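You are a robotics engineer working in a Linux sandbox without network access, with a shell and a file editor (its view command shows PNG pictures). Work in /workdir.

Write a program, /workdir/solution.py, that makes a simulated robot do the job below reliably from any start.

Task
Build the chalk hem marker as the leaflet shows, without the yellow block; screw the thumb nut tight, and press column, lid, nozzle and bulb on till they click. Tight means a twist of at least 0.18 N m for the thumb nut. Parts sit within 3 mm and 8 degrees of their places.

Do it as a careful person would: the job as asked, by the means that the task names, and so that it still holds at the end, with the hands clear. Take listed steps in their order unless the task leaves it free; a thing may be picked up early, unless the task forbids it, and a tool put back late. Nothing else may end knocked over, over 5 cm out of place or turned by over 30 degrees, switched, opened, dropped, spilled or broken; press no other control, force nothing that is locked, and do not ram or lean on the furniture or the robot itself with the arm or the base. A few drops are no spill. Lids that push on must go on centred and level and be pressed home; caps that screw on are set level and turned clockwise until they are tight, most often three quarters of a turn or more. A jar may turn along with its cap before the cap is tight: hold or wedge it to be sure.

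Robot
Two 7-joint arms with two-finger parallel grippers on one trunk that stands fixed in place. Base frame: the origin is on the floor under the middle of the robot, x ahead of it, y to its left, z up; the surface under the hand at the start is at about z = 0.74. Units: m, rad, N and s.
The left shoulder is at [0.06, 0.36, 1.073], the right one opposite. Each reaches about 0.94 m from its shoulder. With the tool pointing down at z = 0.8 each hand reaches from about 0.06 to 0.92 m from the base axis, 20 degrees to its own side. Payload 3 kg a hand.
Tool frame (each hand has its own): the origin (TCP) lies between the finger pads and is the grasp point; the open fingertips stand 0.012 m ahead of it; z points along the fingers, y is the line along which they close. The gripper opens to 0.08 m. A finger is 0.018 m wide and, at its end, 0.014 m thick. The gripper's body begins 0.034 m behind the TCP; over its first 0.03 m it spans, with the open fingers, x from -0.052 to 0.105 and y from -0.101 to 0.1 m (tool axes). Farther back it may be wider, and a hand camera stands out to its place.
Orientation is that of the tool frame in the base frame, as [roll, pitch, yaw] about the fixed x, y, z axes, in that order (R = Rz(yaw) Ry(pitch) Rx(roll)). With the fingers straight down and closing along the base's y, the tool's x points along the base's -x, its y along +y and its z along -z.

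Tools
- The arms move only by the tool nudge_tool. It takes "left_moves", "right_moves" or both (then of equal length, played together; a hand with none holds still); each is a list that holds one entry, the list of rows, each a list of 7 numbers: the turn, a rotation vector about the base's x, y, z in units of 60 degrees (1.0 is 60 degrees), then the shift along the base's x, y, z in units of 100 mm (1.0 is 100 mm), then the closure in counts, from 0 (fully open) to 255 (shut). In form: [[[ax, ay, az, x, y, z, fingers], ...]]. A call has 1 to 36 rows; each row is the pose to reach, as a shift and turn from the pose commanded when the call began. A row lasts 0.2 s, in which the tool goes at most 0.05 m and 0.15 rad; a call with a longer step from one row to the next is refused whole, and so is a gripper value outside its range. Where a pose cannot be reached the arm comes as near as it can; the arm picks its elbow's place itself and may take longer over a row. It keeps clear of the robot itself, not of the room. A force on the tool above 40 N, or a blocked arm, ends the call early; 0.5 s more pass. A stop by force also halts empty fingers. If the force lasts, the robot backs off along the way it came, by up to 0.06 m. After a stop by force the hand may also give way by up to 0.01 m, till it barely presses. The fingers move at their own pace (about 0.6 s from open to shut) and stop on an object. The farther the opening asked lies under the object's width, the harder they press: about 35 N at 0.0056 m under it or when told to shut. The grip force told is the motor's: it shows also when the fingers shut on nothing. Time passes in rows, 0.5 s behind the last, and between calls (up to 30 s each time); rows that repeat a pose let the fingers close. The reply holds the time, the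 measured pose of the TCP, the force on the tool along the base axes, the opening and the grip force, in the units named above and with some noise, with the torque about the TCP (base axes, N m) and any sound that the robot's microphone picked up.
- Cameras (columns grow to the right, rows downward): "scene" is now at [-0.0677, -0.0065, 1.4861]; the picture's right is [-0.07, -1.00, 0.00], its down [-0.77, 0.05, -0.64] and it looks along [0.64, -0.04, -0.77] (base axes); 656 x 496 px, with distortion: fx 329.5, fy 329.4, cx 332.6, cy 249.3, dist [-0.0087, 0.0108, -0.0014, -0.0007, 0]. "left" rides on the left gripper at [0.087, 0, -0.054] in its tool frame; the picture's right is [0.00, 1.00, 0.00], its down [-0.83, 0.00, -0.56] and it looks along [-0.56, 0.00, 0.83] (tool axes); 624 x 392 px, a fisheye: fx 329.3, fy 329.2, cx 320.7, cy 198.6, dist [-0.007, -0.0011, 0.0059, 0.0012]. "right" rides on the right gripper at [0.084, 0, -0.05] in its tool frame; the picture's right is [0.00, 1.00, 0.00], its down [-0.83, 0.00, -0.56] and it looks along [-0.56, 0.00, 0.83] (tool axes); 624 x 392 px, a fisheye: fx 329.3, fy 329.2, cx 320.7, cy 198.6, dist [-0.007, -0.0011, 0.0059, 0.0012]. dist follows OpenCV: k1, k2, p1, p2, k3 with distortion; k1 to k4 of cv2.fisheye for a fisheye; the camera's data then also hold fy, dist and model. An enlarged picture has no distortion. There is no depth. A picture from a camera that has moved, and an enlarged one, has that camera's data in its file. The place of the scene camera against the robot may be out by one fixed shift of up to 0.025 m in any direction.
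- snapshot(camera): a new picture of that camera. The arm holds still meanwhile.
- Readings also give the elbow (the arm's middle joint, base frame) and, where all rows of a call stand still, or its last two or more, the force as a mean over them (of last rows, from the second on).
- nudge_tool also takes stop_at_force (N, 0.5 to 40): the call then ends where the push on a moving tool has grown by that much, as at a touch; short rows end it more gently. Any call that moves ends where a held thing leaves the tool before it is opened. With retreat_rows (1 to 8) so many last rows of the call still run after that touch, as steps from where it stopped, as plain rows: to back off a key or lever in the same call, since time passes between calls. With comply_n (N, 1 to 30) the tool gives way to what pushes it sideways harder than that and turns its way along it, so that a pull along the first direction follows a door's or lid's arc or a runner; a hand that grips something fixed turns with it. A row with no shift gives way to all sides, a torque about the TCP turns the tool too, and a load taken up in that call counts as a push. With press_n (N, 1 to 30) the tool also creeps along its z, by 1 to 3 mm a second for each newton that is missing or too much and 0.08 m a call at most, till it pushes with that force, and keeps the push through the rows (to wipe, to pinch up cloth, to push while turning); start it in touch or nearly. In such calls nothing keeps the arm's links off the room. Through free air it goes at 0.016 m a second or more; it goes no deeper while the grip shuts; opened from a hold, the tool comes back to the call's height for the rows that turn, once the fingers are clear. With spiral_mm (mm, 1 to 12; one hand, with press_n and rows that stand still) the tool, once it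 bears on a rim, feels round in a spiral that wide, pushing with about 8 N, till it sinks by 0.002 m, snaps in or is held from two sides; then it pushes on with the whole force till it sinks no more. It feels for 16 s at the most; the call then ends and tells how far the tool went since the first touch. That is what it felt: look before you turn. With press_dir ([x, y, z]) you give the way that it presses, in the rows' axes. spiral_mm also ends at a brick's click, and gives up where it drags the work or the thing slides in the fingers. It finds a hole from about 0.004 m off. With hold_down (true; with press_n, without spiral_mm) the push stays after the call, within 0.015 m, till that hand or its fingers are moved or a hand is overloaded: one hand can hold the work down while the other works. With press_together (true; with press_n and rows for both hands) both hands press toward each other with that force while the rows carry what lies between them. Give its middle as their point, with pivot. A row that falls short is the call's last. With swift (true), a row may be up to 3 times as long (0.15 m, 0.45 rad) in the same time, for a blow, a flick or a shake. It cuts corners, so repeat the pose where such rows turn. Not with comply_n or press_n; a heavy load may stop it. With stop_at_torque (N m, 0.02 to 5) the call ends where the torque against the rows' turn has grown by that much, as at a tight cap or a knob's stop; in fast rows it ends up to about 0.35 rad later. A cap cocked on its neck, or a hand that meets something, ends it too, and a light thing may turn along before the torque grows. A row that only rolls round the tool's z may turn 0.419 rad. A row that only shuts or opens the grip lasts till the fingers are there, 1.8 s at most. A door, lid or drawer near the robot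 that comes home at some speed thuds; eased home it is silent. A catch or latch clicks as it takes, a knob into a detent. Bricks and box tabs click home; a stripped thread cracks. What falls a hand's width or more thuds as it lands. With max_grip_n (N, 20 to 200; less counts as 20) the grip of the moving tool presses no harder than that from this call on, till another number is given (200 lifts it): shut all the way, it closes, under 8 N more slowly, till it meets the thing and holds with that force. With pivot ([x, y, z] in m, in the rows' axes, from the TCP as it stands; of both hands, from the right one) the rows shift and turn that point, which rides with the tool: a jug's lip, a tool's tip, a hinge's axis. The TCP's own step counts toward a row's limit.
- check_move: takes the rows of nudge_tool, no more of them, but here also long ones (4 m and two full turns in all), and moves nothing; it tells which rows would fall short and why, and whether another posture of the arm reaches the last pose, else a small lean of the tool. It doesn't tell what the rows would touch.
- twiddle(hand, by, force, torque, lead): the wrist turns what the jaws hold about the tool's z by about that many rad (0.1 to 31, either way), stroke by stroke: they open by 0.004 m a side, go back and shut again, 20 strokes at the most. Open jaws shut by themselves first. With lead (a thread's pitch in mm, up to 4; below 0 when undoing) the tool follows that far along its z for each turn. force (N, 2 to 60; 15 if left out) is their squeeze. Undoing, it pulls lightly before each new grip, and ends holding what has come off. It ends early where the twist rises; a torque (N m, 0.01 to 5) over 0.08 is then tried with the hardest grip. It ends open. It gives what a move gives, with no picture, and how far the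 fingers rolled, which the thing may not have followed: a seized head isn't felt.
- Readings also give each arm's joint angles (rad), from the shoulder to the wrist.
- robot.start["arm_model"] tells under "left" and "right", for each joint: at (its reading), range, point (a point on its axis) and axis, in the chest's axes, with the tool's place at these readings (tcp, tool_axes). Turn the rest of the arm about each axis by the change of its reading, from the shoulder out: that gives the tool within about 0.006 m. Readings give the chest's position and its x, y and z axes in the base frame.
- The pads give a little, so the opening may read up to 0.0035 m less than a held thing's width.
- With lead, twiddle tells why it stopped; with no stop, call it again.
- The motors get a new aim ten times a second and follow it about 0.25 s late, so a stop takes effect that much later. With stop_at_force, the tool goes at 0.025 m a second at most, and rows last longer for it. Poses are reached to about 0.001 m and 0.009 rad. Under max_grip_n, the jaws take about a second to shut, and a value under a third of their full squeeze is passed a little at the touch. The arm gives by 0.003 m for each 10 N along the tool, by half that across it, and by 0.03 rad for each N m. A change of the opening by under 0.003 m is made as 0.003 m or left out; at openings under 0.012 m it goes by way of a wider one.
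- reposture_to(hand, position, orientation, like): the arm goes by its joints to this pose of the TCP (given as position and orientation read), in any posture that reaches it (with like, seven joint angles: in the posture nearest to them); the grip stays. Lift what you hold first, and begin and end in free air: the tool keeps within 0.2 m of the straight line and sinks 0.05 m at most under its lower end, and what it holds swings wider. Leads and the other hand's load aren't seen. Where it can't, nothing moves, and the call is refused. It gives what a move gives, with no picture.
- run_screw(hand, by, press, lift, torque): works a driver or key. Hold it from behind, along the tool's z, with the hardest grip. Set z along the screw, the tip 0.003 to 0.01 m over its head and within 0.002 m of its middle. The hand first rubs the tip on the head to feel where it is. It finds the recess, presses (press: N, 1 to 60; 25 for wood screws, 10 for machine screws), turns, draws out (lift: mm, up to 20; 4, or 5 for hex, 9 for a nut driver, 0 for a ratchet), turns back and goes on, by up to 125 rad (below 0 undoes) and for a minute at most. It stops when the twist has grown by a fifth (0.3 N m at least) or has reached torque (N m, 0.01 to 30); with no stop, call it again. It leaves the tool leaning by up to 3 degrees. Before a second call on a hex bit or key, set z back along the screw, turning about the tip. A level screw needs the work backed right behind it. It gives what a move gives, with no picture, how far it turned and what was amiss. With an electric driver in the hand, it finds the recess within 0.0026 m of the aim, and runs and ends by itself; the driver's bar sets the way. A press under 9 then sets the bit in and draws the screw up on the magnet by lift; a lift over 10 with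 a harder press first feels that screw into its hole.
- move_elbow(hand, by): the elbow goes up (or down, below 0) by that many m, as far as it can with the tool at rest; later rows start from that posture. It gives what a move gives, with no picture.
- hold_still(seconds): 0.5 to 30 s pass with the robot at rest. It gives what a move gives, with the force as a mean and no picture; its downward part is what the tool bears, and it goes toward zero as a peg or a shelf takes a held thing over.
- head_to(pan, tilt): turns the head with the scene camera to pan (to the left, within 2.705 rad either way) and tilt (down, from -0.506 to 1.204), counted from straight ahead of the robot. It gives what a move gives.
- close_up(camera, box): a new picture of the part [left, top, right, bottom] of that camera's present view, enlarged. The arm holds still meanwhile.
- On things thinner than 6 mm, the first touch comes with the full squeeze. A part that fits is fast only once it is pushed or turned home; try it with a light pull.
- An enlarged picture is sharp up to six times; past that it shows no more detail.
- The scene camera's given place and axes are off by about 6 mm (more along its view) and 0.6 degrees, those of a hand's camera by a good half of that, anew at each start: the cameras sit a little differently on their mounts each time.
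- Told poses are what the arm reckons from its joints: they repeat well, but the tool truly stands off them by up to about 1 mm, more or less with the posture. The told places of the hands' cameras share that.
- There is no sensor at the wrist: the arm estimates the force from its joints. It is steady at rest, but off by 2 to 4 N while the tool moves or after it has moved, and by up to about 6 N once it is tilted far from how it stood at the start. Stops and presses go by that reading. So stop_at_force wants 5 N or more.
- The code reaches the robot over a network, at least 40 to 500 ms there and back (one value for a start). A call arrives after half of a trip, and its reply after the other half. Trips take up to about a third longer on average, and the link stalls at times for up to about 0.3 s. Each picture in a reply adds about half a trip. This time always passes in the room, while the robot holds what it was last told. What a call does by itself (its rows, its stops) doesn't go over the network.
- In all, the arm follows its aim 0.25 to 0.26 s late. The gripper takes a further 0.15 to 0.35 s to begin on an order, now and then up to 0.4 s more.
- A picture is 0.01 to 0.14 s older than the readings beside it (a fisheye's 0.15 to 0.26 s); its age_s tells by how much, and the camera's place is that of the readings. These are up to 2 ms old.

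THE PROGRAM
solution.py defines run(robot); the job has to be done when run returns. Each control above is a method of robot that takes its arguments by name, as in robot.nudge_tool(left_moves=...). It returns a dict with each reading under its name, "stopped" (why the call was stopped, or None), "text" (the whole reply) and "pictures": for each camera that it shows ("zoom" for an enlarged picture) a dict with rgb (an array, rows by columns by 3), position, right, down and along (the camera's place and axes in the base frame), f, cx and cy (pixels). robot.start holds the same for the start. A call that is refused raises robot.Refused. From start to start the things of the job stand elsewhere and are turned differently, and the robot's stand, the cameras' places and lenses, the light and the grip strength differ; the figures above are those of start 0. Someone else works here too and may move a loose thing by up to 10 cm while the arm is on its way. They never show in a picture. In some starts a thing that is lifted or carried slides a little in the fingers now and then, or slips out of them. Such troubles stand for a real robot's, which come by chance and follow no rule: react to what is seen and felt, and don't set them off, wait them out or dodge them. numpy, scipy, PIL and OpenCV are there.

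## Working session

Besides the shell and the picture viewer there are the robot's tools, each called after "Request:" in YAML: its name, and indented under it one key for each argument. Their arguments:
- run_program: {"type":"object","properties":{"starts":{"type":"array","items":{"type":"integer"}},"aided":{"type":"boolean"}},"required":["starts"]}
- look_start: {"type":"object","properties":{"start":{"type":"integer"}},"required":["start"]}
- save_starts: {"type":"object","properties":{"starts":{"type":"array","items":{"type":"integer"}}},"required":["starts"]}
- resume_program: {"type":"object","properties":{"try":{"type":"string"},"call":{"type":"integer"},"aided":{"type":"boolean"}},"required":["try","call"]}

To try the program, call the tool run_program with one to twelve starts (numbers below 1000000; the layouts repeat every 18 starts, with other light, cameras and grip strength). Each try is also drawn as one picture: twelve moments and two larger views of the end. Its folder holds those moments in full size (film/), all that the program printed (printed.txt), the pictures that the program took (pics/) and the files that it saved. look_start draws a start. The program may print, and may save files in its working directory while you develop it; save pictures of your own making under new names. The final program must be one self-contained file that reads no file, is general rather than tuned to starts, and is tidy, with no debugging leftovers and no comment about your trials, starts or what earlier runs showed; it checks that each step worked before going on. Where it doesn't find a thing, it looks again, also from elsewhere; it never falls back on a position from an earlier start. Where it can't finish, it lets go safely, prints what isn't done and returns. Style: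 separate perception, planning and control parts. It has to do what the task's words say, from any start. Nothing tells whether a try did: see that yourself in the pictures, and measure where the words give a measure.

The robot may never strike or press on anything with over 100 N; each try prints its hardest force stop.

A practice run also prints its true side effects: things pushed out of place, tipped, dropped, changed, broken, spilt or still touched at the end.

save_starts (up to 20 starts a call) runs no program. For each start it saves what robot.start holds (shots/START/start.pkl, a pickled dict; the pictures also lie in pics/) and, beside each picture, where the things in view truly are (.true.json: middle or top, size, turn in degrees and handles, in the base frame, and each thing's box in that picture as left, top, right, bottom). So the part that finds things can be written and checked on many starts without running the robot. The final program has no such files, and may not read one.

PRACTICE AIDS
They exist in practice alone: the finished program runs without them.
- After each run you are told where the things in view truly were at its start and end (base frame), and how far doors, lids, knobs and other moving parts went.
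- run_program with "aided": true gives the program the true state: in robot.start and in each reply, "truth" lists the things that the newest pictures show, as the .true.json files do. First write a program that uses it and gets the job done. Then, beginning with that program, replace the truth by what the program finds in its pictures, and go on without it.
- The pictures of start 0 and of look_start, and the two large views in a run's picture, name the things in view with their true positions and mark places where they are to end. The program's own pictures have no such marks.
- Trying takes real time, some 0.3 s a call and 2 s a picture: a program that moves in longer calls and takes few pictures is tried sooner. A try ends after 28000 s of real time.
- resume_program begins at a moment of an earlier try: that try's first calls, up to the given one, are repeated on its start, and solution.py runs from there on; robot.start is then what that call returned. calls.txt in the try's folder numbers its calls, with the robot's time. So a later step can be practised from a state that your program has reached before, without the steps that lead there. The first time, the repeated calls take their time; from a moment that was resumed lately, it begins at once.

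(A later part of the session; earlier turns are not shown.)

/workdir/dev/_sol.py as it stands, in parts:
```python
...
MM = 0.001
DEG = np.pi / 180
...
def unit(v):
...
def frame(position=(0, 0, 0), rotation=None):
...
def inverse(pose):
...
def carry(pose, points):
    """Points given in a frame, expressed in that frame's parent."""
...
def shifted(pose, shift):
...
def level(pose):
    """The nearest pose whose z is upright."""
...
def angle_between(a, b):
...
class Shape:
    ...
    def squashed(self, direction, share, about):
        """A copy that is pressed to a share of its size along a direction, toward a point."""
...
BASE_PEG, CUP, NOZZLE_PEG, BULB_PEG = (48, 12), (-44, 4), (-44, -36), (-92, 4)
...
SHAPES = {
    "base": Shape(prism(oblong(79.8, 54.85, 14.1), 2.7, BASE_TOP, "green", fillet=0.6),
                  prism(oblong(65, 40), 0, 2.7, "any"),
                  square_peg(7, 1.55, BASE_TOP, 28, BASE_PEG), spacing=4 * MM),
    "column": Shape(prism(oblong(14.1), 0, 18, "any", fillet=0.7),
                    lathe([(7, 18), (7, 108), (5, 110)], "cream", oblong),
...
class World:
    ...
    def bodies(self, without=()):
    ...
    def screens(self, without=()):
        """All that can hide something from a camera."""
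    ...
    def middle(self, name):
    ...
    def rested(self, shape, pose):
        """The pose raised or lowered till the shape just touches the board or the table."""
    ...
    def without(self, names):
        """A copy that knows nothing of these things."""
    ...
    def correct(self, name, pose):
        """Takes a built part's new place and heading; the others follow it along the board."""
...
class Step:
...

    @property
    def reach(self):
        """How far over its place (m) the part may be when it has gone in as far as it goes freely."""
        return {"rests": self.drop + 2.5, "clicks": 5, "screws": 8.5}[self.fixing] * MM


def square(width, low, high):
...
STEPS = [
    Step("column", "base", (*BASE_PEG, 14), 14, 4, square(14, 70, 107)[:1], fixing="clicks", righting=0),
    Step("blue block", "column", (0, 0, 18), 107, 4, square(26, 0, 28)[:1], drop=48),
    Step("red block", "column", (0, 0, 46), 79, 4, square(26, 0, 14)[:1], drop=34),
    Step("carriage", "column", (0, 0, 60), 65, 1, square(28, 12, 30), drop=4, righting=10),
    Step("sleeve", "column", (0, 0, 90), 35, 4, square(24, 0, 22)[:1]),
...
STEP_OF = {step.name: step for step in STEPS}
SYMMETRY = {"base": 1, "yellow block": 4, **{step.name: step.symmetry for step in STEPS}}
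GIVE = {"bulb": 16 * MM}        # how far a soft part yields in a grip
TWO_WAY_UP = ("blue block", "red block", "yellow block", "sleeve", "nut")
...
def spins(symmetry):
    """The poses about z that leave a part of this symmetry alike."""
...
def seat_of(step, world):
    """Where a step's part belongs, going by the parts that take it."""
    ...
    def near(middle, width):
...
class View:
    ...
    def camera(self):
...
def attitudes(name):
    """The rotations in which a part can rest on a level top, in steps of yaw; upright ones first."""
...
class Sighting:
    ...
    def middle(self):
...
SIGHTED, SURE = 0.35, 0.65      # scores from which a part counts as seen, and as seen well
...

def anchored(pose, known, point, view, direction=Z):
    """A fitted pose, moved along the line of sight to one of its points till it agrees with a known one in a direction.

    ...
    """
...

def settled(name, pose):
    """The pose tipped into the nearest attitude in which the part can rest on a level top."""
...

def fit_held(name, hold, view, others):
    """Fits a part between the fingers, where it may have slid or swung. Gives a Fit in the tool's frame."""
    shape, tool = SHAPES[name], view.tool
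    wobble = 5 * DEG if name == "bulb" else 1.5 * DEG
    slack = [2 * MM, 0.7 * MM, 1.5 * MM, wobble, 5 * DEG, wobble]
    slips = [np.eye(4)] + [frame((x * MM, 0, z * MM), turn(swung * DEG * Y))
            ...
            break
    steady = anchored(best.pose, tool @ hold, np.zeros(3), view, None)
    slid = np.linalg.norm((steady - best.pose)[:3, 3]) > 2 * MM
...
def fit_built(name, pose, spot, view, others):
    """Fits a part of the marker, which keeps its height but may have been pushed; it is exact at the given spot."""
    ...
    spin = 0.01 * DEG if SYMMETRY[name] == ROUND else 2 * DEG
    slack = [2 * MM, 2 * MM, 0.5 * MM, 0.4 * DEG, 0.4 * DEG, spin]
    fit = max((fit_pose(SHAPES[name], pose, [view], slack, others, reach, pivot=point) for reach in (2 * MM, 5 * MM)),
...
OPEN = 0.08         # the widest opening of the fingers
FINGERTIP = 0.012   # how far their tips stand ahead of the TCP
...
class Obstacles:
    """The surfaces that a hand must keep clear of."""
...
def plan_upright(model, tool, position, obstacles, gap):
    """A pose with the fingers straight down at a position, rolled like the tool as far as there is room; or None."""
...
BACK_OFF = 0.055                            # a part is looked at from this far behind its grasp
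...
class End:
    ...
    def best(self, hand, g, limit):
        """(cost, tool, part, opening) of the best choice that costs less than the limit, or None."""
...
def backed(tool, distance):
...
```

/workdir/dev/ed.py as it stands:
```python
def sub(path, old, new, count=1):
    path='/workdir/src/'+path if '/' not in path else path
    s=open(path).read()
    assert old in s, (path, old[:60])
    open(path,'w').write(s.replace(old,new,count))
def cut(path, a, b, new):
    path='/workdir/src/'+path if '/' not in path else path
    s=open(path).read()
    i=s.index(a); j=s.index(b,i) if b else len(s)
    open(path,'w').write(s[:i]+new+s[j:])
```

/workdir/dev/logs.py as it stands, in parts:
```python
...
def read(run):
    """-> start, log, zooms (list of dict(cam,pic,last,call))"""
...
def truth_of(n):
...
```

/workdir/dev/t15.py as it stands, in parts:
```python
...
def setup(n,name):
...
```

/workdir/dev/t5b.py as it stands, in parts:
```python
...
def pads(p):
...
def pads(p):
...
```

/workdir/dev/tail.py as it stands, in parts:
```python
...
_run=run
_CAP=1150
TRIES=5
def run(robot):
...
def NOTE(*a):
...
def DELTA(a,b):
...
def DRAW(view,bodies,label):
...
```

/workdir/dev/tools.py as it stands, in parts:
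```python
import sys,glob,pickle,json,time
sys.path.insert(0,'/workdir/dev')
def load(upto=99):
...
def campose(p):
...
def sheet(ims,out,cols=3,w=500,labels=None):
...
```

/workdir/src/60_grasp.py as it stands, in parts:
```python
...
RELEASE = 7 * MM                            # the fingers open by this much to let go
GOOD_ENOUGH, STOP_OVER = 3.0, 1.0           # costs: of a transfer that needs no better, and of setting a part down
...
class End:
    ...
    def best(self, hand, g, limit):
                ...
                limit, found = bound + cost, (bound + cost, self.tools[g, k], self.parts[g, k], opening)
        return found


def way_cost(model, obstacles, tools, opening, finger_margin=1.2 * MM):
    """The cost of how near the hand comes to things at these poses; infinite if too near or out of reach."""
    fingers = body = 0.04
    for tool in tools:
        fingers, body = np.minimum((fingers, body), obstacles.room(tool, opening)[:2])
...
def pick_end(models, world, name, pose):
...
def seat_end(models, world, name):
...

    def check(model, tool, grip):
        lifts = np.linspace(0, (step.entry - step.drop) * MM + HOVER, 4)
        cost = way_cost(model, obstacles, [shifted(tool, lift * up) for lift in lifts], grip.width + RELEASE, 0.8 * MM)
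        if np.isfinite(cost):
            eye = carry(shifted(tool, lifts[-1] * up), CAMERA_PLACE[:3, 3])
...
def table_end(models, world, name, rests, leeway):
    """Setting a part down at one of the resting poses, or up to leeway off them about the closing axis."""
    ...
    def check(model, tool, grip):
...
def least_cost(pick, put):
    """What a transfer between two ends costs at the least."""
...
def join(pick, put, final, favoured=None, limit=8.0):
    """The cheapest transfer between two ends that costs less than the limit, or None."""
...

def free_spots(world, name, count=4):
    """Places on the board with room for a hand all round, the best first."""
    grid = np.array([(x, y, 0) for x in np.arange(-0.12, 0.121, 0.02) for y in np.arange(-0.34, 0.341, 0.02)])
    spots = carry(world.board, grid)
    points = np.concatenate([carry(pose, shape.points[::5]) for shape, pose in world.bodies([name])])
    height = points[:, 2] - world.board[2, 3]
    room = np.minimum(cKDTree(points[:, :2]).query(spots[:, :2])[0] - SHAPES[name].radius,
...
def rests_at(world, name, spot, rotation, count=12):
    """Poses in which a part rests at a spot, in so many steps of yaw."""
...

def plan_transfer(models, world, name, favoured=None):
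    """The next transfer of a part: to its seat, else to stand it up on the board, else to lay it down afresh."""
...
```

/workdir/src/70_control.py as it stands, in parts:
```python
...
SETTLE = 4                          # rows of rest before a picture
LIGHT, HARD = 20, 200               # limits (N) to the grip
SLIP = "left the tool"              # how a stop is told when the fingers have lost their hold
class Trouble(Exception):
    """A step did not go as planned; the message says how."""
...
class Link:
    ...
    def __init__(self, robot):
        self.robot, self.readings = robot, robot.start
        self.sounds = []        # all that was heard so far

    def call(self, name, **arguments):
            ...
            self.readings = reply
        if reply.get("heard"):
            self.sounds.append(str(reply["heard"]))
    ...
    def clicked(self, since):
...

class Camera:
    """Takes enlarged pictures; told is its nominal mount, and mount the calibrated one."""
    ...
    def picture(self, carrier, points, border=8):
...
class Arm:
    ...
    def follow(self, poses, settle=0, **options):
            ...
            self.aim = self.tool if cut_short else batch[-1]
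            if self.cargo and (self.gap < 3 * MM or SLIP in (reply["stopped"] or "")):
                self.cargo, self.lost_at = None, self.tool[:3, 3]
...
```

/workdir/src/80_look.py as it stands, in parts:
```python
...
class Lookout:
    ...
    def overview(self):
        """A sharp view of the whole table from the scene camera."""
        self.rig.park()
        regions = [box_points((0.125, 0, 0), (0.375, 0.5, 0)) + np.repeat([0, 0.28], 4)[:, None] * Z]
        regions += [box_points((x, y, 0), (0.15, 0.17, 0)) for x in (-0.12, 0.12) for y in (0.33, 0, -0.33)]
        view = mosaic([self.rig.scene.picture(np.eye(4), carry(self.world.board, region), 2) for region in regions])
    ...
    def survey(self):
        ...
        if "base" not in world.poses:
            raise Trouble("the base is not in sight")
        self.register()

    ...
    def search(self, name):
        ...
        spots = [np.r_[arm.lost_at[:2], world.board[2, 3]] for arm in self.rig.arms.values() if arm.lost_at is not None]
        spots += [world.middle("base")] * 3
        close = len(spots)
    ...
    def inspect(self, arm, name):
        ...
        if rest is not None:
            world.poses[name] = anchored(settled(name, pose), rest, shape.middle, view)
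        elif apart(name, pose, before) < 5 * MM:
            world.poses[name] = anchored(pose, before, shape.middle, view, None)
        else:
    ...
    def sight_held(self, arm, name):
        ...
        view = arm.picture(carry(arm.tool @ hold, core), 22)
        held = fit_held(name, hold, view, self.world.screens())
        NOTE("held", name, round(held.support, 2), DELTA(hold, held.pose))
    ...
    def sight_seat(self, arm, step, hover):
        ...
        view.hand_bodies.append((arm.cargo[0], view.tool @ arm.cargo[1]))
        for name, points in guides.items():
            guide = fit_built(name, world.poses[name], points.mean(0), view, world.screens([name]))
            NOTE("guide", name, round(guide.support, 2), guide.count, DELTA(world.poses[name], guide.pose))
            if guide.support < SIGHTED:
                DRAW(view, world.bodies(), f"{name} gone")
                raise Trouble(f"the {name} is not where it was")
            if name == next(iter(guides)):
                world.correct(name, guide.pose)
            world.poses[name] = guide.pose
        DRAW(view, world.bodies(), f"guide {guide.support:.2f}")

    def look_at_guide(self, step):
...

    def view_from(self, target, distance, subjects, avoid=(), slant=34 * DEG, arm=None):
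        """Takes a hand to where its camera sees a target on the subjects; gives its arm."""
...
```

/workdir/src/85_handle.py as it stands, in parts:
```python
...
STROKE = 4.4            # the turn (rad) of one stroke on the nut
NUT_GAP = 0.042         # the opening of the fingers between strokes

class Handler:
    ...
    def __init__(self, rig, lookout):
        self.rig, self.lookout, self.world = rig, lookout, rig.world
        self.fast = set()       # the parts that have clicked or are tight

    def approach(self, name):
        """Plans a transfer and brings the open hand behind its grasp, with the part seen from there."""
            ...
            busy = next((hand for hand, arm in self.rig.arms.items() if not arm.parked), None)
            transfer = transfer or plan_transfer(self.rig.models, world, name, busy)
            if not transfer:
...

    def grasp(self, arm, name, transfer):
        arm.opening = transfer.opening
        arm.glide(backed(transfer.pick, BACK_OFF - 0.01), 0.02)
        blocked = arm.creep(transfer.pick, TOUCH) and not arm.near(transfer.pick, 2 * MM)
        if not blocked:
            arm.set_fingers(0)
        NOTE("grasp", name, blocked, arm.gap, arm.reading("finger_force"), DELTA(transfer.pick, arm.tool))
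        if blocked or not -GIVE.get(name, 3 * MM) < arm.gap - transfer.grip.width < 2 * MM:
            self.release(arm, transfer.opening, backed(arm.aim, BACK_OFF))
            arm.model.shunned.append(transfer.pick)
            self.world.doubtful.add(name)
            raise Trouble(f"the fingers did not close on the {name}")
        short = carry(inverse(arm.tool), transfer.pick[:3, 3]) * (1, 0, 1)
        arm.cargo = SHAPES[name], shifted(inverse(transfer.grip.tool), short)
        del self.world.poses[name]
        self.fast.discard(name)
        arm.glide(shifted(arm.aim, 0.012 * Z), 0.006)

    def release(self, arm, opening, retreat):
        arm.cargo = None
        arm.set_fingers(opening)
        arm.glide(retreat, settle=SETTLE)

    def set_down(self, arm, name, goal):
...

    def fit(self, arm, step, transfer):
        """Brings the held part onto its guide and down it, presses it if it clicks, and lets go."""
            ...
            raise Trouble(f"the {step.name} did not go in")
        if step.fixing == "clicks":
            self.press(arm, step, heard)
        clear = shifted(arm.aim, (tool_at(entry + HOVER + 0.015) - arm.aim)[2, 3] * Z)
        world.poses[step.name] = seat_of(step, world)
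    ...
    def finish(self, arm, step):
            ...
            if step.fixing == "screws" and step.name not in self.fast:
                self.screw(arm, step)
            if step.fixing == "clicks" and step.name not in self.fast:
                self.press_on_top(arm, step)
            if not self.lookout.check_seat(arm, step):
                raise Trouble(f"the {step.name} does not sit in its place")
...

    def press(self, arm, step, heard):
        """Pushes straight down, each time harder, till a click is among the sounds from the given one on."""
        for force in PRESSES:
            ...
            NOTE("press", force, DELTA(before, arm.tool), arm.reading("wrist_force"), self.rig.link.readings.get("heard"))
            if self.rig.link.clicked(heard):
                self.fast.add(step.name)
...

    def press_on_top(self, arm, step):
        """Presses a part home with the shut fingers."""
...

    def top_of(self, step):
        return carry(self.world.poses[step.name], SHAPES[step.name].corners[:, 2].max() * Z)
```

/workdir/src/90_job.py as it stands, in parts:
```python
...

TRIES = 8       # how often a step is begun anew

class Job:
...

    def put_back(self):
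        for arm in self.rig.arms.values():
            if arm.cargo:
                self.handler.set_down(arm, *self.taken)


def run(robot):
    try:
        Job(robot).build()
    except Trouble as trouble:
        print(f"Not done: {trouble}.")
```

View /tmp/m.png

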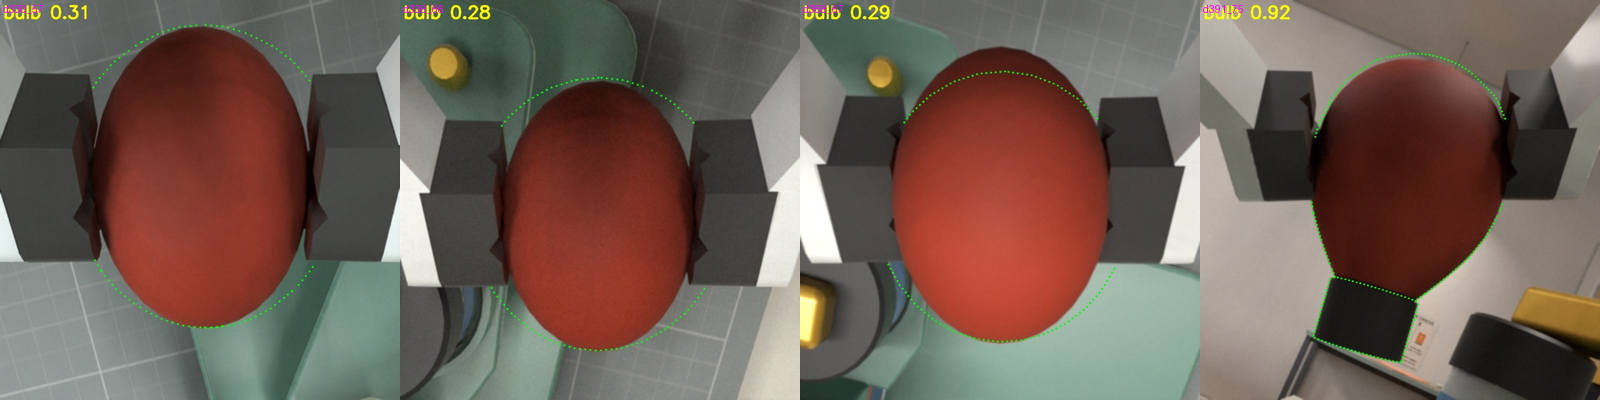

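```bash
cd /workdir/dev && cat > /tmp/e1.py <<'EOF'
import sys; sys.path.insert(0,'/workdir/dev')
from ed import *
# --- bulb
sub('28_steps.py','GIVE = {"bulb": 16 * MM}        # how far a soft part yields in a grip','SQUASH = {"bulb": 4.5 * MM}     # how far a soft part is pressed in, to carry it')
cut('85_handle.py','    def grasp(self','    def release(','''    def grasp(self, arm, name, transfer):
        grip, squash = transfer.grip, SQUASH.get(name, 0)
        arm.opening = transfer.opening
        arm.glide(backed(transfer.pick, BACK_OFF - 0.01), 0.02)
        blocked = arm.creep(transfer.pick, TOUCH) and not arm.near(transfer.pick, 2 * MM)
        if not blocked:
            arm.set_fingers(grip.width - squash if squash else 0)
        NOTE("grasp", name, blocked, arm.gap, arm.reading("finger_force"), DELTA(transfer.pick, arm.tool))
        if blocked or not arm.gripping or not -3 * MM - squash < arm.gap - grip.width < 2 * MM:
            self.release(arm, transfer.opening, backed(arm.aim, BACK_OFF))
            arm.model.shunned.append(transfer.pick)
            self.world.doubtful.add(name)
            raise Trouble(f"the fingers did not close on the {name}")
        shape = SHAPES[name]
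        if squash:
            shape = shape.squashed(grip.tool[:3, 1], arm.gap / grip.width, grip.tool[:3, 3])
        short = carry(inverse(arm.tool), transfer.pick[:3, 3]) * (1, 0, 1)
        arm.cargo = shape, shifted(inverse(grip.tool), short)
        del self.world.poses[name]
        self.fast.discard(name)
        arm.glide(shifted(arm.aim, 0.012 * Z), 0.006)

''')
sub('85_handle.py','''        if step.fixing == "clicks":
            self.press(arm, step, heard)
        clear''','''        if step.name in SQUASH:
            arm.set_fingers(0)
        if step.fixing == "clicks":
            self.press(arm, step, heard)
        clear''')
sub('70_control.py','''    @property
    def joints(self):''','''    @property
    def gripping(self):
        return self.gap > 3 * MM and self.reading("finger_force") > 2

    @property
    def joints(self):''')
sub('70_control.py','if self.cargo and (self.gap < 3 * MM or SLIP in (reply["stopped"] or "")):','if self.cargo and (not self.gripping or SLIP in (reply["stopped"] or "")):')
sub('80_look.py','held = fit_held(name, hold, view, self.world.screens())','held = fit_held(shape, hold, view, self.world.screens(), 5 * DEG if name in SQUASH else 1.5 * DEG)')
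sub('35_find.py','''def fit_held(name, hold, view, others):
    """Fits a part between the fingers, where it may have slid or swung. Gives a Fit in the tool's frame."""
    shape, tool = SHAPES[name], view.tool
    wobble = 5 * DEG if name == "bulb" else 1.5 * DEG
''','''def fit_held(shape, hold, view, others, wobble):
    """Fits a part between the fingers, where it may have slid or swung. Gives a Fit in the tool's frame.

    wobble is how far it may lean against the pads.
    """
    tool = view.tool
''')
# --- anchoring
cut('35_find.py','def anchored(','def settled(','''def at_depth_of(pose, known, point, view):
    """A fitted pose, moved along the line of sight till one of its points is as far off as in a known pose.

    A picture tells depth only by size, and that far less well than the place across it.
    """
    ray = unit(carry(pose, point) - view.camera[:3, 3])
    return shifted(pose, ray * (ray @ (carry(known, point) - carry(pose, point))))


def anchored(pose, known, point, view, sideways=0.16):
    """Like at_depth_of, where the height is known; the known place counts by the weight sideways."""
    ray, miss = unit(carry(pose, point) - view.camera[:3, 3]), carry(known, point) - carry(pose, point)
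    weighted = ray * (sideways, sideways, 1)
    step = ray * (weighted @ miss) / (weighted @ ray + 0.1)
    return shifted(pose, np.r_[step[:2], miss[2]])


''')
sub('35_find.py','steady = anchored(best.pose, tool @ hold, np.zeros(3), view, None)','steady = at_depth_of(best.pose, tool @ hold, np.zeros(3), view)')
sub('35_find.py','slack = [2 * MM, 2 * MM, 0.5 * MM, 0.4 * DEG, 0.4 * DEG, spin]','slack = [2 * MM, 2 * MM, 1.2 * MM, 0.6 * DEG, 0.6 * DEG, spin]')
sub('80_look.py','anchored(settled(name, pose), rest, shape.middle, view)','anchored(settled(name, pose), rest, shape.middle, view, 0)')
sub('80_look.py','anchored(pose, before, shape.middle, view, None)','at_depth_of(pose, before, shape.middle, view)')
# --- marker re-measuring
sub('80_look.py','''        for name, points in guides.items():
            guide = fit_built(name, world.poses[name], points.mean(0), view, world.screens([name]))
            NOTE("guide", name, round(guide.support, 2), guide.count, DELTA(world.poses[name], guide.pose))
            if guide.support < SIGHTED:
                DRAW(view, world.bodies(), f"{name} gone")
                raise Trouble(f"the {name} is not where it was")
            if name == next(iter(guides)):
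                world.correct(name, guide.pose)
            world.poses[name] = guide.pose
        DRAW(view, world.bodies(), f"guide {guide.support:.2f}")
''','''        self.follow_marker({name: points.mean(0) for name, points in guides.items()}, view)

    def follow_marker(self, spots, view):
        """Measures parts of the marker, each at a spot; the rest of the marker moves with the first."""
        world = self.world
        for name, spot in spots.items():
            guide = fit_built(name, world.poses[name], spot, view, world.screens([name]))
            NOTE("guide", name, round(guide.support, 2), guide.count, DELTA(world.poses[name], guide.pose))
            if guide.support < SIGHTED:
                DRAW(view, world.bodies(), f"{name} gone")
                raise Trouble(f"the {name} is not where it was")
            if name == next(iter(spots)):
                world.correct(name, guide.pose)
            world.poses[name] = guide.pose
        DRAW(view, world.bodies(), f"guide {guide.support:.2f}")
''')
# --- nut and pressing
sub('85_handle.py','NUT_GAP = 0.042         # the opening of the fingers between strokes','NUT_GAP, NUT_GRIP = 0.042, 0.023    # the opening asked between strokes, and in them')
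sub('85_handle.py','''                self.screw(arm, step)
            if step.fixing == "clicks" and step.name not in self.fast:
                self.press_on_top(arm, step)
''','''                arm = self.screw(arm, step)
            if step.fixing == "clicks" and step.name not in self.fast:
                arm = self.press_on_top(arm, step)
''')
cut('85_handle.py','    def press_on_top(','    def top_of(','''    def hover_over(self, first, step, point, opening, without=()):
        """Takes a hand, fingers down, to a little over a point. Gives its arm, and its pose with the tips at the point."""
        for arm in sorted(self.rig.arms.values(), key=lambda arm: arm is not first):
            pose = plan_upright(arm.model, arm.tool, point + FINGERTIP * Z, Obstacles(self.world, without), opening)
            if pose is not None:
                arm.opening = opening
                self.rig.go(arm, shifted(pose, 0.025 * Z))
                return arm, pose
        raise Trouble(f"the {step.name} cannot be reached from above")

    def press_on_top(self, arm, step):
        """Presses a part home with the shut fingers of the given arm or the other; gives the one that did it."""
        heard = len(self.rig.link.sounds)
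        arm, pose = self.hover_over(arm, step, self.top_of(step.name) + 5 * MM * Z, 0, [step.name])
        arm.creep(shifted(pose, -8 * MM * Z), TOUCH, 2 * MM)
        self.press(arm, step, heard)
        arm.opening = 0.04
        arm.glide(shifted(pose, 0.04 * Z), settle=SETTLE)
        return arm

    def screw(self, arm, step):
        """Runs the nut that sits on its stud down with a light grip, and tightens it; gives the arm that did it."""
        world = self.world
        arm, pose = self.hover_over(arm, step, seat_of(step, world)[:3, 3] + 2.5 * MM * Z, NUT_GAP)
        before, view = seat_of(step, world), arm.picture(carry(world.poses["sleeve"], SHAPES["sleeve"].corners), 25)
        self.lookout.follow_marker({"sleeve": self.top_of("sleeve")}, view)
        world.poses[step.name] = seat_of(step, world)
        pose = shifted(pose, (world.poses[step.name] - before)[:3, 3])
        arm.glide(shifted(pose, 0.02 * Z))
        try:
            if arm.creep(pose, TOUCH):
                raise Trouble("the fingers do not get round the nut")
            for strokes in (9, 1, 1, 1, 1, 1, 2, 2):
                for _ in range(strokes):
                    arm.wind_back(STROKE)
                    self.twist(arm, STROKE, LIGHT)
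                if self.tighten(arm):
                    self.fast.add(step.name)
                    return arm
            raise Trouble("the nut did not get tight")
        finally:
            self.release(arm, NUT_GAP, shifted(arm.aim, 0.04 * Z))

    def twist(self, arm, angle, squeeze):
        """One clockwise stroke. Gives the twist that the nut bears at its end: the torque that goes as the fingers open."""
        for _ in range(3):
            arm.opening, arm.squeeze = NUT_GRIP, squeeze
            arm.roll(angle, angle / 3 if squeeze == HARD else 0.4)
            gap, loaded = arm.gap, arm.reading("ft_torque")[2]
            arm.squeeze = HARD
            arm.set_fingers(NUT_GAP)
            NOTE("twist", angle, gap, round(loaded - arm.reading("ft_torque")[2], 2), arm.tool[:3, 3].round(4), self.rig.link.readings.get("heard"))
            if abs(gap - STEP_OF["nut"].pinches[0].width * MM) < 2.5 * MM:
                return loaded - arm.reading("ft_torque")[2]
            arm.wind_back(STROKE)
        raise Trouble("the nut is not between the fingers")

    def tighten(self, arm):
        """Short, slow strokes with the hardest grip; tells whether three of them found the nut tight."""
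        arm.wind_back(STROKE)
        firm = slack = 0
        while firm < 3 and slack < firm + 2:
            bears = self.twist(arm, 0.16, HARD) >= TIGHT
            firm, slack = firm + bears, slack + (not bears)
        return firm == 3

''')
sub('85_handle.py','''    def top_of(self, step):
        return carry(self.world.poses[step.name], SHAPES[step.name].corners[:, 2].max() * Z)''','''    def top_of(self, name):
        return carry(self.world.poses[name], SHAPES[name].corners[:, 2].max() * Z)''')
EOF
python3 /tmp/e1.py && cd /workdir && ./build.sh dev/tail.py && cd dev && cat tools.py | head -40; ls -la _sol.py; export OMP_NUM_THREADS=1 OPENBLAS_NUM_THREADS=1; time python3 t15.py 11:pipe 7:pipe 5:pipe 10:bulb
```

```text
import sys,glob,pickle,json,time
sys.path.insert(0,'/workdir/dev')
def load(upto=99):
    src=''.join(open(f).read() for f in sorted(glob.glob('/workdir/src/*.py')) if int(f.split('/')[-1][:2])<=upto)
    open('/workdir/dev/_sol.py','w').write(src)
    import importlib,_sol
    return importlib.reload(_sol)
import numpy as np, cv2
def campose(p):
    R=np.array([p['right'],p['down'],p['along']],float).T
    u,_,v=np.linalg.svd(R); T=np.eye(4); T[:3,:3]=u@v; T[:3,3]=p['position']; return T
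def overlay(S,view,bodies,scale=1,crop=True,raw=None,count=500):
    im=np.clip(view.image if raw is None else raw,0,255).astype(np.uint8)
    im=cv2.resize(im,None,fx=scale,fy=scale,interpolation=cv2.INTER_CUBIC); P=[]
    for i,(sh,T) in enumerate(bodies):
        l=S.outline(sh,T,view,[b for j,b in enumerate(bodies) if j!=i],count=count)
        for p,r in zip(l.pixels,l.rim):
            q=(p+0.5)*scale-0.5; P.append(q)
            cv2.circle(im,(int(q[0]*16),int(q[1]*16)),10,(0,255,0) if r else (255,0,255),-1,cv2.LINE_AA,4)
    if crop and P:
        P=np.array(P); c=(P.min(0)+P.max(0))/2; h=(P.max(0)-P.min(0)).max()/2+15
        x0,y0=np.maximum(c-h,0).astype(int); im=im[y0:int(c[1]+h),x0:int(c[0]+h)]
    return im
def sheet(ims,out,cols=3,w=500,labels=None):
    rows=(len(ims)+cols-1)//cols; M=np.zeros((rows*w,cols*w,3),np.uint8)
    for k,i in enumerate(ims):
        s=w/max(i.shape[:2]); i=cv2.resize(np.ascontiguousarray(i),None,fx=s,fy=s,interpolation=cv2.INTER_AREA if s<1 else cv2.INTER_CUBIC)[:w,:w]
        i=np.ascontiguousarray(i[::-1,::-1])
        if labels: cv2.putText(i,str(labels[k]),(3,14),0,0.45,(255,255,0),1,cv2.LINE_AA)
        M[(k//cols)*w:(k//cols)*w+i.shape[0],(k%cols)*w:(k%cols)*w+i.shape[1]]=i
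    cv2.imwrite(out,M[...,::-1])
-rw-r--r-- 1 agent agent 90680 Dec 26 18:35 _sol.py
== 11 pipe mid [ 0.527 -0.387  0.756] in board [-0.02  -0.396  0.007] z [-0.9   0.38  0.2 ] y [-0.43 -0.86 -0.27] low 0.7437 base [0.59 0.01 0.76]
  near {}
   left bounds ok 0 of 1007 pick ok 0 [] seat ok [0, 12, 22, 33, 45, 56, 68, 80] both 0
   right bounds ok 22 of 1007 pick ok 7 [68, 80, 90] seat ok [0, 12, 22, 33, 45, 56, 68] both 0
== 7 pipe mid [ 0.461 -0.262  0.759] in board [-0.153 -0.207  0.01 ] z [ 0.12 -0.07 -0.99] y [0.99 0.08 0.12] low 0.7459 base [0.56 0.03 0.76]
  near {}
   left bounds ok 0 of 1007 pick ok 0 [] seat ok [0, 12, 22, 33, 45, 56, 68, 80] both 0
   right bounds ok 42 of 1007 pick ok 38 [135, 158, 180] seat ok [0, 12, 22, 33, 45, 56, 68, 80, 90] both 0
== 5 pipe mid [ 0.853 -0.175  0.759] in board [ 0.16  -0.234  0.01 ] z [0.09 0.03 1.  ] y [ 0.    1.   -0.03] low 0.7482 base [0.74 0.06 0.76]
  near {'rests': 32, 'leaflet': 41, 'bulb': 46}
   left bounds ok 0 of 1007 pick ok 0 [] seat ok [0, 12, 22, 33, 45, 56, 68, 80] both 0
   right bounds ok 112 of 1007 pick ok 102 [12, 22, 33, 45] seat ok [0, 12, 22, 33, 45, 56] both 12
== 10 bulb mid [0.86  0.065 0.757] in board [0.218 0.02  0.008] z [0.78 0.54 0.3 ] y [-0.4   0.07  0.91] low 0.7399 base [0.68 0.05 0.76]
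  near {'leaflet': 3}
   left bounds ok 183 of 2170 pick ok 0 [] seat ok [0, 12, 22, 25, 28, 33, 41, 45, 50, 56, 60, 68, 70, 80, 81, 90] both 0
     best [[2.5, 7.6, -7.6, 81.0], [3.5, 0.3, -7.6, 81.0], [1.8, 0.0, -7.6, 81.0]]
   right bounds ok 0 of 2170 pick ok 0 [] seat ok [0, 12, 22, 25, 28, 33, 41, 45, 50, 56, 60, 68, 70, 80, 81, 90] both 0
real	2m16.363s
user	2m14.733s
sys	0m0.476s
```

```bash
cd /workdir/dev && cat > t17.py <<'EOF'
from logs import *
S=load(60)
from _sol import *
ims=[];lab=[]
for run,name,n in (('006_start7','feed pipe',7),('008_start11','feed pipe',11),('007_start5','feed pipe',5),('007_start10','bulb',10)):
    t=truth_of(n); key=[k for k in t if name.split()[-1] in k][0]; o=t[key]; print(n,{k:v for k,v in o.items() if k!='box'})
    s,log,Zs=read(run); P=np.array(o.get('middle',o.get('top')))
    best=None
    for z in Zs:
        p=z['pic']; T=campose(p); l=carry(inverse(T),P); px=p['f']*l[:2]/l[2]+(p['cx'],p['cy']); h,w=p['rgb'].shape[:2]
        r=0.07*p['f']/l[2]
        if l[2]>0 and 20<px[0]<w-20 and 20<px[1]<h-20 and (best is None or r>best[0]): best=(r,px,p,z['cam'])
    r,px,p,c=best; im=cv2.getRectSubPix(p['rgb'],(int(2*r),int(2*r)),tuple(px)); ims.append(im[::-1,::-1] if c=='scene' else im); lab.append('%d %s'%(n,c))
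sheet(ims,'/tmp/m.png',4,400,lab)
EOF
python3 t17.py
```

```text
7 {'name': 'feed pipe', 'centre': [0.462, -0.262, 0.755], 'size': [0.012, 0.054, 0.02], 'yaw': 98.0, 'tilt': 14, 'foot_top_z': [0.738, 0.771]}Traceback (most recent call last):
  File "/workdir/dev/t17.py", line 10, in <module>
    p=z['pic']; T=campose(p); l=carry(inverse(T),P); px=p['f']*l[:2]/l[2]+(p['cx'],p['cy']); h,w=p['rgb'].shape[:2]
                                ~~~~~^^^^^^^^^^^^^^
  File "/workdir/dev/_sol.py", line 61, in carry
    return np.asarray(points) @ pose[:3, :3].T + pose[:3, 3]
           ~~~~~~~~~~~~~~~~~~~^~~~~~~~~~~~~~~~
ValueError: matmul: Input operand 0 does not have enough dimensions (has 0, gufunc core with signature (n?,k),(k,m?)->(n?,m?) requires 1)
```

View /tmp/m.png

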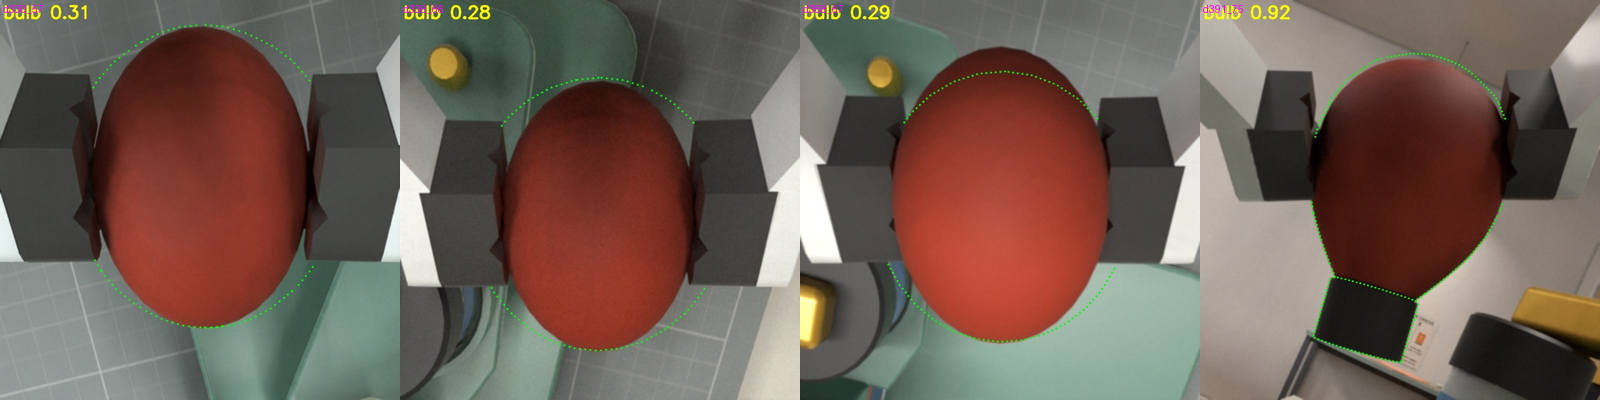

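```bash
cd /workdir/dev && sed -i "s/o.get('middle',o.get('top'))/o['centre']/" t17.py && python3 t17.py
```

```text
7 {'name': 'feed pipe', 'centre': [0.462, -0.262, 0.755], 'size': [0.012, 0.054, 0.02], 'yaw': 98.0, 'tilt': 14, 'foot_top_z': [0.738, 0.771]}
11 {'name': 'feed pipe', 'centre': [0.52, -0.383, 0.755], 'size': [0.012, 0.054, 0.02], 'yaw': 151.0, 'tilt': 14, 'foot_top_z': [0.738, 0.771]}
5 {'name': 'feed pipe', 'centre': [0.86, -0.175, 0.755], 'size': [0.012, 0.054, 0.02], 'yaw': 165.0, 'tilt': 13, 'foot_top_z': [0.739, 0.771]}
10 {'name': 'puffer bulb', 'centre': [0.861, 0.067, 0.757], 'size': [0.038, 0.038, 0.056], 'yaw': 116.0, 'tilt': 73, 'foot_top_z': [0.724, 0.789]}
```

View /tmp/m.png

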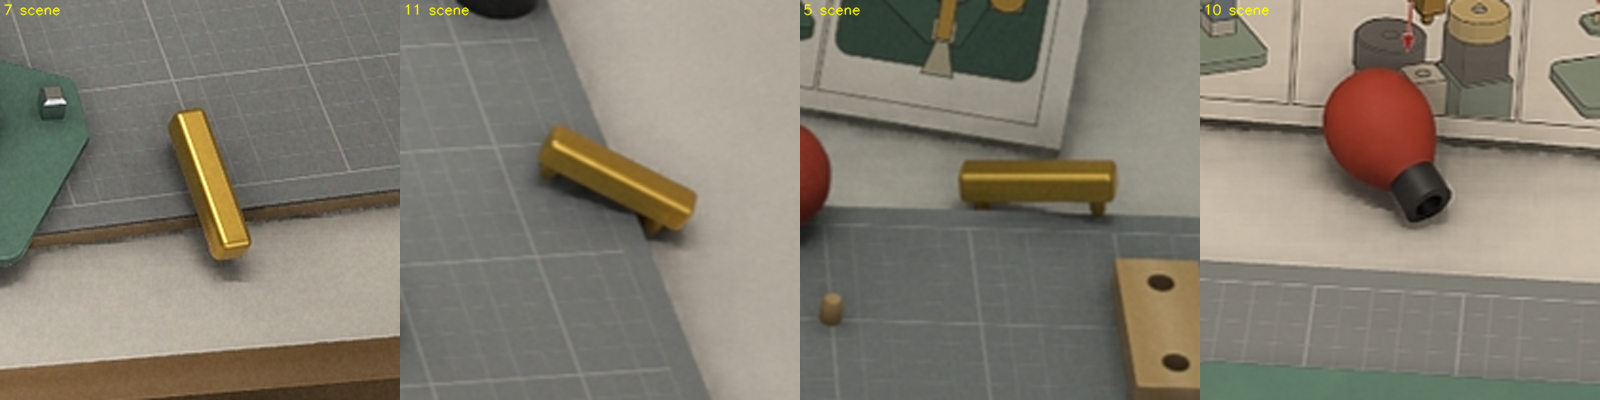

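```bash
cd /workdir/dev && cat > /tmp/e2.py <<'EOF'
import sys; sys.path.insert(0,'/workdir/dev')
from ed import *
sub('60_grasp.py','''def free_spots(world, name, count=4):
    """Places on the board with room for a hand all round, the best first."""''','''def free_spots(world, name, bodies, count=4):
    """Places on the board with room for a part and a hand among the bodies, the best first."""''')
sub('60_grasp.py','for shape, pose in world.bodies([name])])\n    height','for shape, pose in bodies])\n    height')
sub('60_grasp.py','''    def check(model, tool, grip):
        opening = min(grip.width + 2 * RELEASE, OPEN)
        return way_cost(model, obstacles, [tool, backed(tool, 0.025), backed(tool, BACK_OFF)], opening), opening
''','''    def check(model, tool, grip):
        opening = min(grip.width + 2 * RELEASE, OPEN)
        return way_cost(model, obstacles, [tool, backed(tool, 0.025), backed(tool, BACK_OFF)], opening), opening
''')
cut('60_grasp.py','def plan_transfer(',None,'''def stand_end(models, world, name, spot):
    """Standing a part upright at a spot."""
    return table_end(models, world, name, rests_at(world, name, spot, np.eye(3)), STEP_OF[name].righting * DEG)


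def plan_transfer(models, world, name, favoured=None):
    """The next transfer of a part: to its seat, else to stand it up on the board, else to lay it down afresh."""
    pick, seat = pick_end(models, world, name, world.poses[name]), seat_end(models, world, name)
    best = join(pick, seat, True, favoured)
    if (best and best.cost < GOOD_ENOUGH) or not pick.possible():
        return best
    least = best.cost if best else np.inf
    for spot in free_spots(world, name, world.bodies([name])) if name not in SQUASH else []:
        first = join(pick, stand_end(models, world, name, spot), False, favoured)
        if first:
            upright = world.rested(SHAPES[name], level(first.goal))
            second = join(pick_end(models, world, name, upright), seat, True, first.hand)
            if second and first.cost + second.cost + STOP_OVER < least:
                best, least = first, first.cost + second.cost + STOP_OVER
        if least < 2 * GOOD_ENOUGH and best is first:
            break
    if best and least < 3 * GOOD_ENOUGH:
        return best
    return plan_afresh(models, world, name, favoured) or best


def plan_afresh(models, world, name, favoured=None):
    """A transfer that lays a part down at a place and in a way from which it can go on when its turn comes."""
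    later, symmetry = at_turn_of(name, world), STEP_OF[name].symmetry
    pick = pick_end(models, world, name, world.poses[name])
    spots = free_spots(world, name, world.bodies([name]) + later.bodies([name]))
    onward = [seat_end(models, later, name)] + [stand_end(models, later, name, spot) for spot in spots[:1]
                                                if name not in SQUASH]
    now = settled(name, world.poses[name])[:3, :3]
    others = {tuple(rotation[2].round(2)): rotation for rotation in attitudes(name) if rotation[2] @ now[2] < 0.97}
    for rotation, spot in itertools.product([now, *others.values()], spots):
        rests = rests_at(world, name, spot, rotation, 8)
        picks = [pick_end(models, later, name, rest) for rest in rests]
        for k in np.argsort([min(least_cost(again, end) for end in onward) for again in picks]):
            if any(join(picks[k], end, True, limit=5.0) for end in onward):
                put = table_end(models, world, name, list(rests[k] @ spins(symmetry)), (15 if rotation is now else 30) * DEG)
                first = join(pick, put, False, favoured)
                if first:
                    return first
    return None


def at_turn_of(name, world):
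    """The world as it will be when the steps before a part's are done."""
    later = world.without([])
    for step in itertools.takewhile(lambda step: step.name != name, STEPS):
        if step.name not in world.built:
            later.poses[step.name] = seat_of(step, later)
    return later


def will_be_shut_in(models, world, name):
    """Whether a loose part can be taken now, and will be out of reach behind the marker when its turn comes."""
    if name not in world.poses or np.linalg.norm(world.middle(name) - world.middle("base")) > 0.3:
        return False
    now, then = (pick_end(models, state, name, world.poses[name]) for state in (world, at_turn_of(name, world)))
    return not then.possible() and now.possible()


''')
sub('60_grasp.py','''        return found


def way_cost''','''        return found

    def possible(self):
        return any(self.best(hand, g, 6.0) for hand, bounds in self.bounds.items() for g in np.argsort(bounds.min(1)))


def way_cost''')
sub('85_handle.py','def approach(self, name):','def approach(self, name, plan):')
sub('85_handle.py','transfer or plan_transfer(self.rig.models','transfer or plan(self.rig.models')
EOF
python3 /tmp/e2.py; cat > t18.py <<'EOF'
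from t15 import *
from multiprocessing import Pool
def job(n):
    models,w=setup(n,'column'); t0=time.time(); line='%2d'%n
    for s in STEPS:
        if will_be_shut_in(models,w,s.name):
            t=plan_afresh(models,w,s.name); line+=' %s:%s'%(s.name,t and (t.hand,round(t.cost,1),round(angle_between(t.pick[:3,2],-Z)/DEG),t.goal[:3,3].round(2)))
    print(line,'%.0fs'%(time.time()-t0),flush=True)
Pool(2).map(job,[int(a) for a in sys.argv[1:]] or range(18),1)
EOF
export OMP_NUM_THREADS=1 OPENBLAS_NUM_THREADS=1; time python3 t18.py
```

```text
 0 7s
 1 10s
 2 5s
 3 4s
 4 3s
 6 3s
 5 8s
 7 3s
 9 2s
 8 10s
11 6s
12 3s
10 bulb:('left', 3.7, 39, array([ 0.52, -0.12,  0.76])) 20s
13 3s
15 3s
14 3s
16 2s
17 3s
real	0m51.261s
user	1m35.671s
sys	0m3.971s
```

```bash
cd /workdir/dev && cat > /tmp/e3.py <<'EOF'
import sys; sys.path.insert(0,'/workdir/dev')
from ed import *
cut('90_job.py','TRIES = 8',None,'''TRIES = 8       # how often a piece of work is begun anew


class Job:
    def __init__(self, robot):
        self.rig = Rig(robot)
        self.world = self.rig.world
        self.lookout = Lookout(self.rig)
        self.handler = Handler(self.rig, self.lookout)

    def build(self):
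        self.persist(self.lookout.survey, self.rig.park)
        for step in STEPS:
            self.bring_out(step)
        for step in STEPS:
            self.do(step)
        for step in self.persist(self.lookout.review, self.lookout.refresh):
            self.world.built.remove(step.name)
            del self.world.poses[step.name]
            self.do(step)

    def persist(self, work, recover):
        """Gives what the work gives; after trouble it recovers and begins anew."""
        for attempt in range(TRIES):
            try:
                if attempt:
                    recover()
                return work()
            except Trouble as trouble:
                NOTE("TROUBLE", trouble)
                if attempt == TRIES - 1:
                    raise
                print(f"Looking again: {trouble}.")

    def bring_out(self, step):
        """Lays a step's part in the open if the marker would come to stand in the way to it."""
        def work():
            if will_be_shut_in(self.rig.models, self.world, step.name):
                self.transfer(step, plan_afresh)

        self.persist(work, self.take_stock)

    def do(self, step):
        def work():
            for _ in range(4):
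                if step.name not in self.world.built:
                    self.transfer(step, plan_transfer)
            if step.name not in self.world.built:
                raise Trouble(f"the {step.name} does not come to lie so that it can be fitted")

        self.persist(work, functools.partial(self.recover, step))

    def transfer(self, step, plan):
        """Takes a step's part, and fits it or sets it down for a better grip."""
        transfer = self.handler.approach(step.name, plan)
        arm = self.rig.arms[transfer.hand]
        self.handler.grasp(arm, step.name, transfer)
        if transfer.final:
            self.handler.fit(arm, step, transfer)
            self.handler.finish(arm, step)
        else:
            self.handler.set_down(arm, step.name, transfer.goal)

    def take_stock(self):
        self.handler.put_back()
        self.lookout.refresh()

    def recover(self, step):
        """Empties the hands and looks at everything anew; a part that has got to its place is finished there."""
        self.take_stock()
        if step.name not in self.world.poses or step.name in self.world.doubtful:
            arm, seated = self.lookout.look_at_guide(step)
            if seated:
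                self.handler.finish(arm, step)

    def wind_up(self):
        """Empties the hands, takes them out of the way, and tells what is not done."""
        for chore in (self.handler.put_back, self.handler.let_go, self.rig.park):
            try:
                chore()
            except Trouble as trouble:
                print(f"While clearing the hands: {trouble}.")
        missing = [step.name for step in STEPS if step.name not in self.world.built]
        loose = [step.name for step in STEPS if step.fixing != "rests" and step.name not in self.handler.fast]
        for fault, names in (("not fitted", missing), ("not made fast", [name for name in loose if name not in missing])):
            if names:
                print(f"Not done; {fault}: {', '.join(names)}.")
        if not missing and not loose:
            print("The hem marker is built.")


def run(robot):
    job = Job(robot)
    try:
        job.build()
    except Trouble as trouble:
        print(f"Giving up: {trouble}.")
    finally:
        job.wind_up()
''')
sub('85_handle.py','''        self.fast = set()       # the parts that have clicked or are tight
''','''        self.fast = set()       # the parts that have clicked or are tight
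        self.taken = None       # the part that was picked up last, and where it lay
''')
sub('85_handle.py','''        del self.world.poses[name]
        self.fast.discard(name)
''','''        self.taken = name, transfer.pick @ inverse(grip.tool)
        del self.world.poses[name]
        self.fast.discard(name)
        self.rig.link.clicked = False
''')
sub('85_handle.py','''    def fit(self, arm, step, transfer):''','''    def put_back(self):
        """Sets what a hand holds down where it was taken from."""
        for arm in self.rig.arms.values():
            if arm.cargo:
                self.set_down(arm, *self.taken)

    def let_go(self):
        """Lowers what a hand still holds till it meets something, and lets go of it there."""
        for arm in self.rig.arms.values():
            if arm.cargo:
                arm.creep(shifted(arm.aim, (self.world.board[2, 3] - arm.aim[2, 3]) * Z), TOUCH)
                self.release(arm, min(arm.gap + RELEASE, OPEN), shifted(arm.aim, 0.06 * Z))

    def fit(self, arm, step, transfer):''')
sub('85_handle.py','''        heard = len(self.rig.link.sounds)
        for _ in range(3):
            self.lookout.sight_seat''','''        for _ in range(3):
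            self.lookout.sight_seat''')
sub('85_handle.py','''            self.press(arm, step, heard)
        clear''','''            self.press(arm, step)
        clear''')
sub('85_handle.py','''    def press(self, arm, step, heard):
        """Pushes straight down, each time harder, till a click is among the sounds from the given one on."""''','''    def press(self, arm, step):
        """Pushes straight down, each time harder, till the part has clicked."""''')
sub('85_handle.py','if self.rig.link.clicked(heard):','if self.rig.link.clicked:')
sub('85_handle.py','''        heard = len(self.rig.link.sounds)
        arm, pose = self.hover_over''','''        arm, pose = self.hover_over''')
sub('85_handle.py','self.press(arm, step, heard)','self.press(arm, step)')
sub('70_control.py','self.sounds = []        # all that was heard so far','self.clicked = False    # whether a click was heard since this was last cleared')
cut('70_control.py','        if reply.get("heard"):','class Camera','''        self.clicked |= any(word in str(reply.get("heard")) for word in ("snap", "click"))
        return reply


''')
sub('80_look.py','''        self.rig.park()
        rough = ''','''        self.rig.park()
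        world.poses = {"rests": world.board}
        rough = ''')
sub('80_look.py','''            raise Trouble("the base is not in sight")
''','''            self.search("base")
''')
sub('80_look.py','spots += [world.middle("base")] * 3','spots += [world.middle("base")] * 3 if "base" in world.poses else []')
sub('80_look.py','''    def view_from(self''','''    def review(self):
        """The steps whose parts, though they are out in the open, cannot be seen in their places from any side."""
        world, sides = self.world, []
        missed = [step for step in STEPS if step.name in ("nut", "jar", "lid", "nozzle", "pipe", "bulb")]
        while missed and len(sides) < 3:
            arm = self.view_from(world.middle("lid"), 0.22, world.built, sides, 48 * DEG)
            view = arm.picture(carry(world.poses["carriage"], SHAPES["carriage"].corners), 25)
            sides.append(view.camera[:3, 2])
            self.follow_marker({"carriage": carry(world.poses["carriage"], np.r_[CUP, 5] * MM)}, view)
            missed = [step for step in missed if not self.check_seat(arm, step)]
        return missed

    def view_from(self''')
sub('/workdir/dev/tail.py','_CAP=1150\nTRIES=5','_CAP=1700\nTRIES=6')
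EOF
python3 /tmp/e3.py && cd /workdir && ./build.sh dev/tail.py && grep -n "GIVE\|sounds\|anchored(" src/*.py | cut -c1-160; cat dev/fake.py
```

```text
src/35_find.py:356:def anchored(pose, known, point, view, sideways=0.16):
src/35_find.py:408:    found = anchored(fit.pose, pose, point, view)
src/80_look.py:170:            world.poses[name] = anchored(settled(name, pose), rest, shape.middle, view, 0)
src/80_look.py:250:        found = anchored(fit.pose, seat, shape.middle, view)
# truth-based worlds for offline planning tests
from logs import *
S=load(79)
from _sol import *
exec(open('/workdir/dev/x_truth.py').read())
def start_of(n): return pickle.load(open('/workdir/shots/%d/start.pkl'%n,'rb'))
```

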